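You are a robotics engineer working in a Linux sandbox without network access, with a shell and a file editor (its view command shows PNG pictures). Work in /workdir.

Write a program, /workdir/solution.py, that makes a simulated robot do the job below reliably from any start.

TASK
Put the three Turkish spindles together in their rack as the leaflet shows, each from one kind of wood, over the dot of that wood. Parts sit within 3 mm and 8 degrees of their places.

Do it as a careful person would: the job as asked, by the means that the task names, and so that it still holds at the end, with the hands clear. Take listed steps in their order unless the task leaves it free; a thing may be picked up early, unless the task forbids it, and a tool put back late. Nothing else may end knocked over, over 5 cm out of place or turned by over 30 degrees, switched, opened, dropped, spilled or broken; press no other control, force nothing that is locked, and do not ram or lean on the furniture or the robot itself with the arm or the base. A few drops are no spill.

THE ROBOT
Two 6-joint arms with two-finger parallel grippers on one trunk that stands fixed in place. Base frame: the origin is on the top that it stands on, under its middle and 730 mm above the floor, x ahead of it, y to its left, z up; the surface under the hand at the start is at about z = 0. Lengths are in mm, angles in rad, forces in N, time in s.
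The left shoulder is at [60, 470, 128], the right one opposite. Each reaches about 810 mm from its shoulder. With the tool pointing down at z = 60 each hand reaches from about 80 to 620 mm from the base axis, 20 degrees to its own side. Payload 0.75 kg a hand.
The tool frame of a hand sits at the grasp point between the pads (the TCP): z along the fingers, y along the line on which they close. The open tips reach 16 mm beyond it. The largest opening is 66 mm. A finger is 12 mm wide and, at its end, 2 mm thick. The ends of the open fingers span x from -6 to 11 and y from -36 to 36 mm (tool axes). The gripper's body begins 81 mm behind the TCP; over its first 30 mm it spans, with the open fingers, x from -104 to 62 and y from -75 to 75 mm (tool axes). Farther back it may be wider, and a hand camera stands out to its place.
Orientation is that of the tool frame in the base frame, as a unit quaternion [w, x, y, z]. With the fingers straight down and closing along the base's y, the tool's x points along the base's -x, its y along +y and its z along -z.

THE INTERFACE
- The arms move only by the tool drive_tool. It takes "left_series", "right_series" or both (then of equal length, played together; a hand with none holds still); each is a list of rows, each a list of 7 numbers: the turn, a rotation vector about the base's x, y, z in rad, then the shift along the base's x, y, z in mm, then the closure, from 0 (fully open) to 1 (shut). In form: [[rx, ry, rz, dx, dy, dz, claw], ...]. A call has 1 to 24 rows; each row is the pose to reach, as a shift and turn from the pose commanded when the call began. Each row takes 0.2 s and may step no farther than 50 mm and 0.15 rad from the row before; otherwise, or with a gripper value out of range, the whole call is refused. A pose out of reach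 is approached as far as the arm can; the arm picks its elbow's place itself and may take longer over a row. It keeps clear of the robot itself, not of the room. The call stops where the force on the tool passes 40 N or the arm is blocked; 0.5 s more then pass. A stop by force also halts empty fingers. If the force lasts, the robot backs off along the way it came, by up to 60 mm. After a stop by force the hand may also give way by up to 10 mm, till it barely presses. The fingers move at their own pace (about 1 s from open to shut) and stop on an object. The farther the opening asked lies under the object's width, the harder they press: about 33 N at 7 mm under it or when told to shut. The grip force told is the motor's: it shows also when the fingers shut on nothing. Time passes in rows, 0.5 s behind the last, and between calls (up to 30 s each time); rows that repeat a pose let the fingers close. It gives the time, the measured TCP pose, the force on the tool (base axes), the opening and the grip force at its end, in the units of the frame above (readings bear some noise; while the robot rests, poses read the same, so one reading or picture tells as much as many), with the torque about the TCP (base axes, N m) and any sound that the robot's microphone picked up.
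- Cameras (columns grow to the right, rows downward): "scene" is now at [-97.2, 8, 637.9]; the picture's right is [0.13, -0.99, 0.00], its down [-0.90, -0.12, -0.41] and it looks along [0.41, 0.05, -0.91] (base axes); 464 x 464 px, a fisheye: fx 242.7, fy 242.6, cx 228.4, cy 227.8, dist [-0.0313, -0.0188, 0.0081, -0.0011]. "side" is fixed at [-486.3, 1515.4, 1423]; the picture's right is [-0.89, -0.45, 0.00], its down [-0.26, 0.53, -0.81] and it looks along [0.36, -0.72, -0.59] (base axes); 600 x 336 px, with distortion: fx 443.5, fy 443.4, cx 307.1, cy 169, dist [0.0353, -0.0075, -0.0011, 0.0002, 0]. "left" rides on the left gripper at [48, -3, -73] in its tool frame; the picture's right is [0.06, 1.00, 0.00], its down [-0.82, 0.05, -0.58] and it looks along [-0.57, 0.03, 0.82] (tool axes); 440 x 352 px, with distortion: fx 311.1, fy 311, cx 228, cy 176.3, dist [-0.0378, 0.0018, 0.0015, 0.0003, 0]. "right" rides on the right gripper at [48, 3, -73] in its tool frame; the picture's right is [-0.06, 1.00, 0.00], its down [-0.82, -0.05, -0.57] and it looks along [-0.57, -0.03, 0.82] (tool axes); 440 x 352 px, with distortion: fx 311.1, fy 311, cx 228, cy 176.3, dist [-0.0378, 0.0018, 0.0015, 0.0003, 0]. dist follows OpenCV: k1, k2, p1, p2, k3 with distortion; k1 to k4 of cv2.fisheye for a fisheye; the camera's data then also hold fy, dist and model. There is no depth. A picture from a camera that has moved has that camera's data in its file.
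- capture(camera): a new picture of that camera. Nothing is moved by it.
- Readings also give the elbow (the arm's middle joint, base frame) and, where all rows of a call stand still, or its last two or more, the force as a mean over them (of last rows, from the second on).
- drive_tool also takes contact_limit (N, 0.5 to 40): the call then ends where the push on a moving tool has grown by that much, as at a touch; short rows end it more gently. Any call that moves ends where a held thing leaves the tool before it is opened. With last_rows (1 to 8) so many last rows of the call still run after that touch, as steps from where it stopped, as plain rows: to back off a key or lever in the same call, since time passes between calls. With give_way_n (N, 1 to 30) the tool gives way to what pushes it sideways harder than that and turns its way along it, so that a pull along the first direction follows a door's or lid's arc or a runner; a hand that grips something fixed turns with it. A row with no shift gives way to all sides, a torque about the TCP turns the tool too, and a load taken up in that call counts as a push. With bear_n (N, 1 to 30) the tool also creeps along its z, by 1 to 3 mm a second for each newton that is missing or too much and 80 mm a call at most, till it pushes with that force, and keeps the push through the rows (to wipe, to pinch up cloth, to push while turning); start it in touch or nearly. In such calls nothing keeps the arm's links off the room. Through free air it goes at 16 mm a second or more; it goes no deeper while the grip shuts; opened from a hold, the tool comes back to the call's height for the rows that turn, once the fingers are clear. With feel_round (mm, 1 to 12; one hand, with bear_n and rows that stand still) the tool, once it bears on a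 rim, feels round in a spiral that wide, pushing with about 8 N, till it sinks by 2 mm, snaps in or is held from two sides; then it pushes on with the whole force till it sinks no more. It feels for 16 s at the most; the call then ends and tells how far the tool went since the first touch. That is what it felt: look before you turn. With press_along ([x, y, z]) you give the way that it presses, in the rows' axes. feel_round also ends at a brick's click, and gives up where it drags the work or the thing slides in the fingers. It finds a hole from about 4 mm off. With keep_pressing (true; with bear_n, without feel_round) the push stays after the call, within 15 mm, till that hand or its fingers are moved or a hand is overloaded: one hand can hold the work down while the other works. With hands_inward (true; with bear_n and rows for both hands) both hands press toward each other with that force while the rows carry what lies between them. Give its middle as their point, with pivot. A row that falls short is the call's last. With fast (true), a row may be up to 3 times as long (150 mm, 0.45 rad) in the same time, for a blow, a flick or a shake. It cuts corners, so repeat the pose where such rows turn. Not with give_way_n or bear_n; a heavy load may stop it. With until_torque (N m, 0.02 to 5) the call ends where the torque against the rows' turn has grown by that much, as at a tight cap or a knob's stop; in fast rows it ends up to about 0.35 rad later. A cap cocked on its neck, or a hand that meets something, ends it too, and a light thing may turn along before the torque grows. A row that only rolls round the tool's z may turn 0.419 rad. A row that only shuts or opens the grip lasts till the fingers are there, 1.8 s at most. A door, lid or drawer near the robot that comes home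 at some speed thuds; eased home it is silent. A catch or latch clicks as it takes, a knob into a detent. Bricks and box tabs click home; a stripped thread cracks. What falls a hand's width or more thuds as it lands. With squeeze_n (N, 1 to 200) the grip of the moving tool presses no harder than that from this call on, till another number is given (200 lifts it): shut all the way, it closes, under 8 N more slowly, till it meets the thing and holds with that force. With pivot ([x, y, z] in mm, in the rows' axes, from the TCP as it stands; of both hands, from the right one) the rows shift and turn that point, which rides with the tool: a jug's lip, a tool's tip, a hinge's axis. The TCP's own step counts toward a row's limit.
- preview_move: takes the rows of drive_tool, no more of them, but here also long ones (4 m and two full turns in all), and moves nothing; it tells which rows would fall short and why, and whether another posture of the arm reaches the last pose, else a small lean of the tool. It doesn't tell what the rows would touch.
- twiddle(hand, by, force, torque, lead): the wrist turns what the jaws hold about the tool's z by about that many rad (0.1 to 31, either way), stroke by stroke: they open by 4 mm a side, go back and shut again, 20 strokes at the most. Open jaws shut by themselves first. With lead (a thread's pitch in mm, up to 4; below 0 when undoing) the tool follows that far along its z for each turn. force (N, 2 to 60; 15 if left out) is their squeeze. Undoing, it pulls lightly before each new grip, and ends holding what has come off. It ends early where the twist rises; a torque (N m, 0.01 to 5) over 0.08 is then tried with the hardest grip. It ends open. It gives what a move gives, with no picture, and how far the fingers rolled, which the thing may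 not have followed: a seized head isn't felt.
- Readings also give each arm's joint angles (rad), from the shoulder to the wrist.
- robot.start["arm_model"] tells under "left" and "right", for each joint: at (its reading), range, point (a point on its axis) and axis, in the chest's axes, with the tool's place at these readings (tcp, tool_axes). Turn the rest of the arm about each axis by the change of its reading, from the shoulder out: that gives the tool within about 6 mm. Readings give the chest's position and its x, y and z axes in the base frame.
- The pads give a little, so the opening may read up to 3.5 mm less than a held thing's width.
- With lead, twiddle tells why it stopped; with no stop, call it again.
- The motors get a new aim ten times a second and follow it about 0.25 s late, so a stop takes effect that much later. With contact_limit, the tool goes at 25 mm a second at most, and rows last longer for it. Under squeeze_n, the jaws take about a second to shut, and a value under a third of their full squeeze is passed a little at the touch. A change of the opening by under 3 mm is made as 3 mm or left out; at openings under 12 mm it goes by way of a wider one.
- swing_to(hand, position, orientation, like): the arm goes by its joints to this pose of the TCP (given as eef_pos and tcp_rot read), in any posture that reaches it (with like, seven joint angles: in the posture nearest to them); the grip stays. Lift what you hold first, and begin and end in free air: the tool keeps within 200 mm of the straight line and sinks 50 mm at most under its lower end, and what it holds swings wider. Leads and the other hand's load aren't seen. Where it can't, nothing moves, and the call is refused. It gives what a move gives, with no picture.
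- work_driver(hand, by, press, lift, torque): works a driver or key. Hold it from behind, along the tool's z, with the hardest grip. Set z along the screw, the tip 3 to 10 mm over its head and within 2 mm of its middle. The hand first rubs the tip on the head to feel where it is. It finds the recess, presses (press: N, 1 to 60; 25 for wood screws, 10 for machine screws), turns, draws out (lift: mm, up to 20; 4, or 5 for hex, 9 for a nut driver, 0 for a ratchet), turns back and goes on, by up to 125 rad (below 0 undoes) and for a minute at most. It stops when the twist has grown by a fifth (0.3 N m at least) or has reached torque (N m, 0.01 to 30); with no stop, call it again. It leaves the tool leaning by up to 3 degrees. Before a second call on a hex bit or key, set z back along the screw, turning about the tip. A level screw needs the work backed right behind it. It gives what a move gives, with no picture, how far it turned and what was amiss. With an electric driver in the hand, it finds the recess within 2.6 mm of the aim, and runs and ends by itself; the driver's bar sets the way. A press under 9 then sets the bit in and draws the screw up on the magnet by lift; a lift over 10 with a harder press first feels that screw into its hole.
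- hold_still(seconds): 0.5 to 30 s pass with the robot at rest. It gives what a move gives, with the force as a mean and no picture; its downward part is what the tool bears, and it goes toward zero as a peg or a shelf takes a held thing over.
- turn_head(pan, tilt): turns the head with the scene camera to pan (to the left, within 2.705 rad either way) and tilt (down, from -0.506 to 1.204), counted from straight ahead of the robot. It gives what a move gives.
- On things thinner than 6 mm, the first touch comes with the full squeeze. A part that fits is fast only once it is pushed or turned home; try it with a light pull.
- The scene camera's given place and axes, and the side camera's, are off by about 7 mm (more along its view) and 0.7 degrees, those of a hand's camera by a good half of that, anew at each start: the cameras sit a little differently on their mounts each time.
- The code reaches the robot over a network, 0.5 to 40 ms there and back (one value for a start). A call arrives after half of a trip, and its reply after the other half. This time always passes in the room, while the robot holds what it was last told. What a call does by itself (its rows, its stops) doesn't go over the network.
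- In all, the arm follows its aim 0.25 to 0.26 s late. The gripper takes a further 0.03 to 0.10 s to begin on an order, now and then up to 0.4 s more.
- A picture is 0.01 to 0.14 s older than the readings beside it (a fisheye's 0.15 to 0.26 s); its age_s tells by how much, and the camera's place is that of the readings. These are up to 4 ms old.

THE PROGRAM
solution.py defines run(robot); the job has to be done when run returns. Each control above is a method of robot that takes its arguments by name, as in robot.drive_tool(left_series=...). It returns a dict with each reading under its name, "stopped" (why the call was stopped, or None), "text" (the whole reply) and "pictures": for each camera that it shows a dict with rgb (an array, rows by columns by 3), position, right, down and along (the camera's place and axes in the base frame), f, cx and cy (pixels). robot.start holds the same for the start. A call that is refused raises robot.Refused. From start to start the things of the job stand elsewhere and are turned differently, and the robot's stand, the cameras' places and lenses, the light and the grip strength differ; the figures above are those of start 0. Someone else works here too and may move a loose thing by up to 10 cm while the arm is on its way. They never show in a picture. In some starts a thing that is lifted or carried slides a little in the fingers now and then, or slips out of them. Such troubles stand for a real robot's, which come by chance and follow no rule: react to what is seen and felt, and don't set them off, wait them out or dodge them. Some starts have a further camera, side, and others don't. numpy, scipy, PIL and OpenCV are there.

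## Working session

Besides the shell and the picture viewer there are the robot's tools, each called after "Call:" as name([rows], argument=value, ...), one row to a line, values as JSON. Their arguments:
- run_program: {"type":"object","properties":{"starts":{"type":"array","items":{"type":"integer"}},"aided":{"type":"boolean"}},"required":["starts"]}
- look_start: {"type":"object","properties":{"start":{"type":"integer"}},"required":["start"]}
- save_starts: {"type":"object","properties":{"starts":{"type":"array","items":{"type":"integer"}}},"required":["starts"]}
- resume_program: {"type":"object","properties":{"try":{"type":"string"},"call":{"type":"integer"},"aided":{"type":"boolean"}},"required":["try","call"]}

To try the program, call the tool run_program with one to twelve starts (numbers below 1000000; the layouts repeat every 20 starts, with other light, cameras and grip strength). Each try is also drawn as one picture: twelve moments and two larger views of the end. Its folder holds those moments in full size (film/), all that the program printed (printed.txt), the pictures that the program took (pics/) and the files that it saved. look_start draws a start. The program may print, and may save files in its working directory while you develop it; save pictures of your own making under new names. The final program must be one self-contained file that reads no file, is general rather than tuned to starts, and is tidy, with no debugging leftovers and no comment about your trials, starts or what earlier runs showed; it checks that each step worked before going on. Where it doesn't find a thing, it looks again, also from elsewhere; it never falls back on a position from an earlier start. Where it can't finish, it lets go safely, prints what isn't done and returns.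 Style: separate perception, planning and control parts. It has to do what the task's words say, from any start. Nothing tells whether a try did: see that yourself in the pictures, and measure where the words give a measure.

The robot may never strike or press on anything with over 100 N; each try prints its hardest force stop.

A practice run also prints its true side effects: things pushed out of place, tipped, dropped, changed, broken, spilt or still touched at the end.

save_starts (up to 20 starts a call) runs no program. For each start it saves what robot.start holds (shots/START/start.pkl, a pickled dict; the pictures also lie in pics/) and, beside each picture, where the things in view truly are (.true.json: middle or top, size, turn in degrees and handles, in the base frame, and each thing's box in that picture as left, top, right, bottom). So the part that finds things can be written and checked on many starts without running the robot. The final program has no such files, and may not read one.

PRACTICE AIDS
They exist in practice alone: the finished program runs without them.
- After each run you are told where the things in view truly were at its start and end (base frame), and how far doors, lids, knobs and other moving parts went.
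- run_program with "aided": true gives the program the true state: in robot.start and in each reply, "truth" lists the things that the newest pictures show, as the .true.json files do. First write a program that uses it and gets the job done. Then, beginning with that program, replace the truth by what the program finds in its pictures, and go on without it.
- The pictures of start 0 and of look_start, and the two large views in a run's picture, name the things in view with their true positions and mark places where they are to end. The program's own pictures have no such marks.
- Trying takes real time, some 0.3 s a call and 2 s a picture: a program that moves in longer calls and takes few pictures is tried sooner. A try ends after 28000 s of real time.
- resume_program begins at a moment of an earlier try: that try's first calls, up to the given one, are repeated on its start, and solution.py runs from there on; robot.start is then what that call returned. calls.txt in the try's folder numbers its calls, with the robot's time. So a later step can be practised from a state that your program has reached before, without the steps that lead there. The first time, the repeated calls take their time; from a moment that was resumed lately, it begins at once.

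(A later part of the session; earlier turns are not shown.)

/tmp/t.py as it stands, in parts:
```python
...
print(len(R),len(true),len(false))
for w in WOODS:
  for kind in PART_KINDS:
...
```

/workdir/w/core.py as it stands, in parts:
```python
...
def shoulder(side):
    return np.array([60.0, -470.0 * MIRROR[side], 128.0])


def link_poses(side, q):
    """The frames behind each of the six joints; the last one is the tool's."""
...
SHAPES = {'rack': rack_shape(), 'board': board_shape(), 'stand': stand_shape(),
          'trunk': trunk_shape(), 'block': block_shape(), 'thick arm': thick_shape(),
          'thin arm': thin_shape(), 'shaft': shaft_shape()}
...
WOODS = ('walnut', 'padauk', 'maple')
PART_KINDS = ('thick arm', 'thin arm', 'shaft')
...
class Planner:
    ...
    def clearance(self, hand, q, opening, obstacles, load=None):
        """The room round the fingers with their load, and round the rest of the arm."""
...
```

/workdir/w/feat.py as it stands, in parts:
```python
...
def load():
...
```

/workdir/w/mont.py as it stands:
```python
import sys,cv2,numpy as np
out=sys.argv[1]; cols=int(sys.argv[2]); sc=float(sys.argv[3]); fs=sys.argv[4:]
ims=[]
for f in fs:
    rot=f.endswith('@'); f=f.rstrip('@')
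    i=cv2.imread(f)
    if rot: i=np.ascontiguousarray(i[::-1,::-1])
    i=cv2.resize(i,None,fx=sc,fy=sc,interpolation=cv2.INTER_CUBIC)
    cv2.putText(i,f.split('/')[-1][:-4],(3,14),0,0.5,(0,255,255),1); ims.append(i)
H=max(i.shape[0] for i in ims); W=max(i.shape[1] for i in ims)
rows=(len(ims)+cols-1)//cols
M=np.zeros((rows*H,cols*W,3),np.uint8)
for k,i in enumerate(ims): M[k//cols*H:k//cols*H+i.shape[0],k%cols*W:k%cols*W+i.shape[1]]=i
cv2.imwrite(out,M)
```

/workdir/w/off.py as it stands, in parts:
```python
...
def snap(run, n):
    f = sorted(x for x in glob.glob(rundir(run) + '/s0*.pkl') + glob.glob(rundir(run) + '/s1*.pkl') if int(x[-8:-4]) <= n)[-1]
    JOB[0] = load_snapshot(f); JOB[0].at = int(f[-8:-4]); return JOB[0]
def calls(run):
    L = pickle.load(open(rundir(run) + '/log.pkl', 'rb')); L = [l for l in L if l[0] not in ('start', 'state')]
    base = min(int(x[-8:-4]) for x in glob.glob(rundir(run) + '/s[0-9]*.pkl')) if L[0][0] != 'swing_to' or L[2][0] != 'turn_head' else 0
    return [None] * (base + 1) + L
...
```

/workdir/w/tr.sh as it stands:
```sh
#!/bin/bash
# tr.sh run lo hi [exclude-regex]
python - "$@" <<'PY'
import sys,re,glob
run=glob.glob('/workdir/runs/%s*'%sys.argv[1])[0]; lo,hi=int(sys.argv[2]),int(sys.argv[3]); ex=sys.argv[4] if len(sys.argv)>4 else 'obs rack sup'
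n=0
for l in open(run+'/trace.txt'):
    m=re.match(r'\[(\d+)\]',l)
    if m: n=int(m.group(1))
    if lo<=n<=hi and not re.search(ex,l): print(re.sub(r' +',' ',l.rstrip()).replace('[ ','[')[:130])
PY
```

```bash
cd /workdir/w && cat > /tmp/t4.py <<'EOF'
exec(open('/tmp/t.py').read().split('for w in WOODS')[0])
def rough(o,key):
    t=o[key]
    if len(t)<8: return np.nan
    return np.percentile(abs(np.diff(t[:,2])),70)
for key in ('core',):
 for st in ('world','hand','rack','block',True):
  for kind in PART_KINDS:
    a=np.array([rough(o,key) for o in true if o['kind']==kind and o['state']==st]); a=a[~np.isnan(a)]
    b=np.array([rough(o,key) for o in false if o['kind']==kind and o['state']==st]); b=b[~np.isnan(b)]
    if len(a): print(kind,st,len(a),np.percentile(a,[50,90,99,100]).round(3).tolist(),'false',len(b),np.sort(b).round(3).tolist()[:14])
ok=[o for o in true if len(o['core'])>=3]
T=np.array([np.median(o['core'],0) for o in ok]); y=np.array([WOODS.index(o['name'].split()[0]) for o in ok])
T[:,0]-=0.6*T[:,1]
def test(M,S):
    V=6-0.5*np.minimum((((T[:,None]-M)/S)**2).sum(2),25); own=V[np.arange(len(y)),y]; V2=V.copy(); V2[np.arange(len(y)),y]=-99
    m=own-V2.max(1); print([np.percentile(m[y==k],[0,1,5,50]).round(1).tolist() for k in range(3)],'own',[np.percentile(own[y==k],[0,1]).round(1).tolist() for k in range(3)])
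M=np.array([(0.17,0.31,4.4),(0.62,0.31,4.6),(-0.04,0.23,5.15)])
test(M,np.array([(0.06,0.2,0.45),(0.12,0.2,0.45),(0.05,0.2,0.4)]))
print('phantoms',np.array([np.median(o['core'],0)@[[1,0,0],[-.6,1,0],[0,0,1]] for o in false if o['how']=='observe'][::8]))
EOF
python /tmp/t4.py
```

```text
2696 2405 291
thick arm world 228 [0.036, 0.079, 0.123, 0.18] false 0 []
thin arm world 271 [0.042, 0.077, 0.112, 0.132] false 57 [0.294, 0.337, 0.346, 0.354, 0.356, 0.358, 0.362, 0.363, 0.364, 0.391, 0.404, 0.406, 0.408, 0.437]
thick arm hand 247 [0.082, 0.122, 0.149, 0.173] false 0 []
thin arm hand 291 [0.071, 0.12, 0.157, 0.197] false 0 []
shaft hand 178 [0.061, 0.094, 0.119, 0.127] false 0 []
thick arm rack 116 [0.028, 0.055, 0.067, 0.074] false 0 []
thin arm rack 175 [0.038, 0.075, 0.111, 0.164] false 0 []
shaft block 206 [0.05, 0.075, 0.091, 0.097] false 0 []
thick arm True 40 [0.022, 0.057, 0.093, 0.106] false 1 [0.209]
thin arm True 50 [0.037, 0.056, 0.07, 0.076] false 16 [0.02, 0.028, 0.033, 0.036, 0.041, 0.043, 0.043, 0.044, 0.051, 0.056, 0.067, 0.085, 0.138, 0.155]
[[2.8, 4.2, 5.2, 7.0], [4.1, 10.2, 11.4, 12.2], [2.9, 3.8, 5.1, 7.7]] own [[3.0, 4.1], [2.1, 3.7], [3.5, 4.3]]
phantoms [[-0.05  0.18  4.98]
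 [-0.05  0.19  5.17]
 [-0.06  0.19  5.05]
 [-0.06  0.18  5.13]
 [-0.07  0.2   4.76]
 [-0.14  0.22  4.49]
 [-0.09  0.19  4.51]
 [-0.07  0.19  4.84]]
```

```bash
cd /workdir/w && cat > /tmp/t.py <<'EOF'
import sys; sys.path.insert(0,'/workdir/w')
from off import *
C=calls('016_start120'); n=0
for k,c in enumerate(C):
    if c and c[2] and ('out of reach' in c[2]['text'] or c[2]['stopped']):
        r=c[2]; n+=1
        if n%5==1: print(k,c[0],r['left_eef_pos'],r['left_joint angles'],[l for l in r['text'].split('\n') if 'reach' in l or 'stopp' in l][0][:260])
EOF
python /tmp/t.py; ./tr.sh 016_start101 0 330 'obs rack|settled|push|grip|block|obs .* arm|home|PLAN|misfit' | cut -c1-110 | head -40;  ./tr.sh 016_start116 560 610 'obs rack' | cut -c1-120
```

```text
441 drive_tool [179.7, 400.6, 86.9] [0.965, -0.377, 0.0, 2.529, -0.307, 1.377, -0.616] left hand out of reach, approached as far as the arm can: row 8 (row 8: the arm would meet the robot's body; short by 4.0 mm and 0.0 rad)
888 drive_tool [183.4, 389.4, 63.4] [0.922, -0.332, 0.0, 2.559, -0.267, 1.229, -0.541] left hand out of reach, approached as far as the arm can: row 2 (row 2: the arm would meet the robot's body; short by 7.0 mm and 0.0 rad)
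963 drive_tool [187.1, 390.4, 53.7] [0.866, -0.272, 0.0, 2.55, -0.246, 1.199, -0.609] left hand out of reach, approached as far as the arm can: row 3 (row 3: the arm would meet the robot's body; short by 7.0 mm and 0.0 rad)
1054 drive_tool [186.9, 389.5, 52.6] [0.869, -0.267, 0.0, 2.55, -0.244, 1.196, -0.609] left hand out of reach, approached as far as the arm can: row 3 (row 3: the arm would meet the robot's body; short by 6.0 mm and 0.017 rad)
1131 drive_tool [186.6, 389.6, 52.4] [0.867, -0.262, 0.0, 2.548, -0.241, 1.197, -0.616] left hand out of reach, approached as far as the arm can: row 3 (row 3: the arm would meet the robot's body; short by 6.0 mm and 0.017 rad)
1208 drive_tool [188.0, 391.5, 48.5] [0.824, -0.248, 0.0, 2.548, -0.22, 1.18, -0.665] left hand out of reach, approached as far as the arm can: row 4 (row 4: the arm would meet the robot's body; short by 10.0 mm and 0.017 rad)
1284 drive_tool [185.9, 389.2, 53.7] [0.88, -0.276, 0.0, 2.553, -0.248, 1.196, -0.602] left hand out of reach, approached as far as the arm can: row 3 (row 3: the arm would meet the robot's body; short by 7.0 mm and 0.0 rad)
1359 drive_tool [187.5, 389.9, 50.4] [0.853, -0.257, 0.0, 2.548, -0.236, 1.185, -0.63] left hand out of reach, approached as far as the arm can: row 4 (row 4: the arm would meet the robot's body; short by 10.0 mm and 0.035 rad)
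1578 drive_tool [187.3, 389.1, 49.1] [0.845, -0.25, 0.0, 2.548, -0.229, 1.18, -0.637] left hand out of reach, approached as far as the arm can: row 4 (row 4: the arm would meet the robot's body; short by 9.0 mm and 0.017 rad)
1682 drive_tool [183.4, 367.2, 26.1] [0.958, -0.178, 0.0, 2.573, -0.246, 1.042, -0.471] stopped in row 6 (left hand): the force on the tool passed its limit at 42 N (the readings are from after the stop); the commanded pose is now the measured one
1768 drive_tool [184.5, 367.1, 26.6] [0.916, -0.18, 0.0, 2.564, -0.211, 1.044, -0.546] stopped in row 6 (left hand): the force on the tool passed its limit at 46 N (the readings are from after the stop); the commanded pose is now the measured one
1866 drive_tool [186.8, 390.1, 51.8] [0.862, -0.262, 0.0, 2.552, -0.241, 1.19, -0.621] left hand out of reach, approached as far as the arm can: row 3 (row 3: the arm would meet the robot's body; short by 5.0 mm and 0.017 rad)
1961 drive_tool [186.8, 389.3, 52.7] [0.873, -0.26, 0.0, 2.546, -0.246, 1.199, -0.606] left hand out of reach, approached as far as the arm can: row 3 (row 3: the arm would meet the robot's body; short by 6.0 mm and 0.017 rad)
2055 drive_tool [188.4, 390.0, 45.0] [0.829, -0.239, 0.0, 2.553, -0.223, 1.159, -0.654] left hand out of reach, approached as far as the arm can: row 4 (row 4: the arm would meet the robot's body; short by 5.0 mm and 0.017 rad)
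2130 drive_tool [186.4, 389.7, 52.5] [0.86, -0.265, 0.0, 2.548, -0.237, 1.197, -0.62] left hand out of reach, approached as far as the arm can: row 3 (row 3: the arm would meet the robot's body; short by 5.0 mm and 0.017 rad)
[4] located rack [315. 20. 9.] up [0. 0. 1.] sup 0.62 n 275 err [0. -0.3 -0.5] tilt 0/0
[4] located board [334. 22. -0.] up [0. 0. 1.] sup 0.83 n 134
[4] located stand [531. 21. -0.] up [-0. -0. 1.] sup 0.63 n 160
[39] SEARCH t=42 cpu=7
[42] located walnut thick arm [186. 292. 15.] up [-0. -0. 1.] sup 0.74 n 95 err [1.9 -1.4 -3.8] tilt 0/0
[46] located padauk thick arm [172. 193. 16.] up [0. -0. 1.] sup 0.72 n 100 err [1.1 0.7 -3.4] tilt 0/0
[48] located maple thick arm [439. 175. 18.] up [0. -0. 1.] sup 0.80 n 100 err [1.5 1.9 -1.2] tilt 0/0
[61] located maple thin arm [280. -259. 17.] up [0. 0.01 1. ] sup 0.78 n 79 err [5.4 1.2 -2.1] tilt 0/0
[63] obs walnut shaft sup 0.84 n 15 step 0.9 err [5.6 2.2 0. ] tilt 1/1
[63] obs maple shaft sup 0.76 n 21 step 1.2 err [4.4 2.1 0.1] tilt 1/1
[65] located walnut thin arm [281. -308. 16.] up [0. 0. 1.] sup 0.68 n 66 err [5.8 2.2 -2.7] tilt 0/0
[67] obs padauk shaft sup 0.84 n 23 step 0.8 err [5.9 1.8 0. ] tilt 1/1
Note: a part is not to be seen.
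[137] INSPECT walnut thick arm t=229 cpu=108
[142] PICK walnut thick arm t=237 cpu=110
[160] PUT_IN left t=261 cpu=111
[180] INSPECT walnut thick arm t=289 cpu=112
[186] INSPECT walnut thin arm t=296 cpu=113
[191] PICK walnut thin arm t=302 cpu=115
[209] PUT_DOWN right t=325 cpu=116
[218] INSPECT walnut thin arm t=338 cpu=117
[229] PICK walnut thin arm t=351 cpu=118
[244] PUT_IN left t=369 cpu=120
[267] INSPECT walnut thin arm t=400 cpu=121
[273] INSPECT walnut shaft t=407 cpu=122
[276] obs walnut shaft sup 0.85 n 38 step 1.0 err [6. 2.3 -0.1] tilt 1/1
[278] obs walnut shaft sup 0.85 n 38 step 1.3 err [5.6 1.9 0.1] tilt 1/1
[278] PICK walnut shaft t=414 cpu=123
[285] obs walnut shaft sup 0.82 n 55 step 1.1 err [5.5 1.9 0.2] tilt 1/1
[287] obs walnut shaft sup 0.81 n 57 step 1.2 err [5.4 1.7 0.3] tilt 1/1
[289] obs walnut shaft sup 0.79 n 55 step 1.0 err [5.4 1.7 0.3] tilt 1/1
[292] obs walnut shaft sup 0.77 n 38 step 0.7 err [6. 1.6 0.4] tilt 0/1
[294] obs walnut shaft sup 0.81 n 48 step 1.9 err [5.7 2.7 -1.1] tilt 1/1
[294] PUT_IN right t=435 cpu=125
[297] REFUSED swing_to it found no way there; nothing moved
[301] obs walnut shaft sup 0.74 n 48 step 1.3 err [3.1 1.9 -0.8] tilt 1/1
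[306] obs walnut shaft sup 0.70 n 48 step 0.7 err [3.9 2.4 -0.7] tilt 0/1
[310] obs walnut shaft sup 0.69 n 47 step 0.7 err [2.7 2.6 -0.1] tilt 0/0
[323] obs walnut shaft sup 0.77 n 16 step 0.9 err [1.8 1.4 -0.8] tilt 0/1
[326] INSPECT walnut shaft t=480 cpu=127
[561] grip 0 19.9
[563] grip 30.0 29.9
Note: the grip on the maple thin arm failed.
[564] push4 miss [1.6 1.3 3.1] [5. -1. 3.] F [-0.9, -2.4, -6.3]
[564] INSPECT maple thin arm t=798 cpu=127
[567] grip 66.0 65.9
[568] obs maple thin arm sup 0.86 n 87 step 0.6 err [-0.2 0.2 -0.5] tilt 0/0
[570] obs maple thin arm sup 0.85 n 119 step 0.8 err [-0.3 0.2 -0.6] tilt 0/0
[570] PICK maple thin arm t=804 cpu=128
[570] PLAN maple thin arm right direct cost 0.77 [0.8 -0.01 2.3 0.07 0.86 0.9 ]
[572] grip 30.0 29.9
[574] settled 0.40
[575] obs maple thin arm sup 0.84 n 100 step 1.0 err [-0.2 0.2 -0.5] tilt 0/0
[576] settled 0.75
[577] obs maple thin arm sup 0.80 n 112 step 1.4 err [-0.2 0.2 -0.5] tilt 0/0
[578] settled 0.63
[579] obs maple thin arm sup 0.82 n 114 step 1.1 err [-0.2 0.2 -0.4] tilt 0/0
[581] grip 0 15.0
[582] obs maple thin arm sup 0.79 n 92 step 1.1 err [-0.3 0. -0.1] tilt 0/0
[583] push2 miss [0.7 0.6 1.5] [4. -1. 0.] F [0.3, -1.0, -8.8]
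[584] obs maple thin arm sup 0.73 n 89 step 1.1 err [0.1 0.4 -0.2] tilt 14/13
[584] PUT_IN right t=821 cpu=129
[588] obs maple thin arm sup 0.78 n 89 step 0.5 err [-0.6 0.5 0.7] tilt 0/1
[588] obs maple thick arm FAILED n 11
[591] settled 0.82
[592] obs maple thin arm sup 0.78 n 88 step 0.5 err [0.2 0.1 -0.4] tilt 0/1
[592] obs maple thick arm sup 0.78 n 72 step 0.9 err [-0.1 0.6 -0.1] tilt 0/0
[596] settled 0.41
[597] obs maple thin arm sup 0.78 n 89 step 0.3 err [-0.5 0.1 0.1] tilt 0/2
[597] obs maple thick arm sup 0.77 n 66 step 1.0 err [-0. 0.6 -0.1] tilt 0/0
[598] push miss [0.7 -0.4 0.7] [-1. -3. 0.] F [-6.0, -12.9, -4.8]
[599] push miss [1.1 0.5 1.1] [2. -3. 1.] F [-5.2, -13.2, -4.5]
[600] push miss [0.5 0.9 0.4] [3. -1. -1.] F [-6.1, -12.8, -4.8]
[601] push miss [1.2 1.2 0.9] [4. -1. -3.] F [-7.3, -11.9, -1.8]
[602] push miss [1. 1.2 1.4] [5. 1. -1.] F [-7.5, -12.3, -2.6]
[603] push miss [1. 0.6 1.1] [2. -1. 1.] F [-6.8, -12.9, -4.4]
[604] push miss [2. 0.2 1.4] [1. -1. -1.] F [-8.6, -13.0, -2.6]
[605] push miss [1.8 0.2 1. ] [0. -2. -1.] F [-8.5, -13.1, -2.9]
[606] push miss [2.4 -0.4 0.8] [3. -4. -0.] F [-7.4, -11.7, -1.9]
[607] obs maple thin arm sup 0.72 n 57 step 0.9 err [-0.7 1. 0.1] tilt 2/2
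[607] obs maple thick arm sup 0.76 n 50 step 1.6 err [-0.1 0.7 -0.2] tilt 0/0
[608] push miss [1. -0.2 0.1] [3. 4. 1.] F [6.3, 14.1, 1.5]
[609] obs maple thin arm sup 0.72 n 54 step 1.3 err [0.5 -0.1 -0.6] tilt 1/2
[609] obs maple thick arm sup 0.69 n 51 step 1.2 err [-0. 0.8 -0.2] tilt 0/0
[609] home maple thin arm True beside 0.6 short -0.8
```

```bash
cd /workdir/w && cat > /tmp/t.py <<'EOF'
import sys; sys.path.insert(0,'/workdir/w')
from off import *
C=calls('016_start116')
for k in (560,561,562,563):
    r=C[k][2]; print(k,r['time_s'],r['right_width'],r['right_finger_force'],r['right_eef_pos'],r['right_ft_force'])
R=pickle.load(open('/workdir/w/data/rows.pk','rb'))
for o in R:
    if o['run'].endswith('101') and o['how']=='search' and o['name']=='padauk thin arm': print(o['call'],'d%.0f sup%.2f n%.0f'%(o['dist'],o['support'],o['amount']),o['state'])
j=snap('016_start120',441); h=j.scene.hands['left']; obs=[(SHAPES['trunk'],np.eye(4))]
for q in ([0.965,-0.377,2.529,-0.307,1.377,-0.616],[0.922,-0.332,2.559,-0.267,1.229,-0.541],[0.866,-0.272,2.55,-0.246,1.199,-0.609],[0.824,-0.248,2.548,-0.22,1.18,-0.665]):
    print(j.planner.clearance(h,np.array(q),30,obs), link_poses('left',q)[3][:3,3].round())
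# the most folded postures that were fine
m=[]
for run in glob.glob('/workdir/runs/01[456]_*'):
    if run.endswith('120'): continue
    for c in calls(run.split('/')[-1]):
        if c and c[2] and c[0]=='drive_tool':
            s='left' if 'left_series' in c[1] else 'right'; q=np.delete(c[2][s+'_joint angles'],2)
            if q[2]>2.4: m.append((round(min(j.planner.clearance(j.scene.hands[s],q,30,obs))),round(np.hypot(*(np.array(c[2][s+'_eef_pos'])-shoulder(s))[:2])),s,q.round(2).tolist(),c[2][s+'_eef_pos'],'out of reach' in c[2]['text']))
m.sort(); print(len(m)); [print(x) for x in m[:30:6]]; m.sort(key=lambda x:x[1]); [print(x) for x in m[:30:10]]
EOF
python /tmp/t.py; python mont.py /tmp/m.png 3 0.75 ../runs/016_start101/o0059.jpg ../runs/016_start101/o0061.jpg ../runs/016_start101/o0063.jpg ../runs/016_start101/o0065.jpg ../runs/016_start116/o0559.jpg ../runs/016_start116/o0568.jpg
```

```text
560 790.6 30.0 0.1 [250.8, -261.1, 31.9] [4.7, 3.3, 0.4]
561 792.7 19.9 23.8 [251.1, -261.0, 31.8] [4.2, 3.8, -0.1]
562 793.4 19.9 23.6 [251.0, -261.0, 31.7] [4.7, 2.1, -0.5]
563 795.3 29.9 0.0 [251.1, -260.9, 31.8] [0.4, -0.3, -2.7]
42 d617 sup0.70 n80 False
46 d501 sup0.60 n50 False
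57 d3 sup0.74 n48 False
59 d66 sup0.62 n61 False
59 d163 sup0.61 n43 False
59 d162 sup0.60 n45 False
61 d2 sup0.64 n72 True
63 d2 sup0.67 n92 False
65 d2 sup0.67 n55 True
74 d617 sup0.77 n50 False
74 d639 sup0.65 n59 False
74 d658 sup0.61 n46 False
76 d608 sup0.65 n39 False
78 d426 sup0.66 n38 False
80 d595 sup0.68 n57 False
80 d617 sup0.69 n52 False
80 d552 sup0.67 n53 False
95 d2 sup0.84 n54 False
95 d67 sup0.64 n50 False
97 d329 sup0.60 n42 False
101 d2 sup0.64 n62 False
114 d427 sup0.74 n37 False
116 d565 sup0.71 n47 False
116 d609 sup0.70 n41 False
116 d667 sup0.64 n47 False
116 d564 sup0.68 n36 False
122 d338 sup0.69 n46 False
122 d364 sup0.77 n39 False
122 d303 sup0.70 n40 False
131 d69 sup0.67 n36 False
133 d3 sup0.68 n64 True
133 d63 sup0.65 n39 False
137 d4 sup0.65 n53 True
400 d68 sup0.66 n61 False
402 d1 sup0.65 n87 False
404 d5 sup0.80 n63 True
(np.float64(18.33615445189447), np.float64(14.788544347056586)) [172. 309. 264.]
(np.float64(20.75824672902861), np.float64(24.971277216246563)) [179. 313. 248.]
(np.float64(16.509575514521533), np.float64(24.358503011185746)) [193. 314. 238.]
(np.float64(12.282083025958517), np.float64(22.739732839967758)) [201. 317. 234.]
678
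(1, 253, 'left', [1.35, -0.05, 2.41, -0.02, 0.78, 1.35], [118.4, 223.7, 16.6], False)
(9, 177, 'left', [0.97, -0.24, 2.58, -0.18, 0.94, -0.89], [182.1, 342.0, 27.2], False)
(9, 258, 'left', [0.73, -0.17, 2.56, 0.44, 0.58, -1.22], [217.7, 265.4, 25.0], False)
(10, 199, 'left', [0.96, -0.08, 2.43, -0.17, 1.06, 2.7], [197.7, 326.6, 28.7], False)
(10, 288, 'left', [1.73, 0.15, 2.48, -1.17, 1.07, 1.05], [181.8, 209.2, 37.1], False)
(13, 176, 'left', [0.97, -0.31, 2.56, -0.17, 1.03, -0.92], [181.4, 342.6, 47.9], False)
(34, 180, 'left', [1.0, -0.53, 2.45, 0.01, 1.23, 0.33], [154.1, 316.8, 115.9], False)
(33, 195, 'right', [0.43, -0.56, 2.74, -0.22, 0.69, 0.61], [247.1, -415.0, 52.3], False)
```

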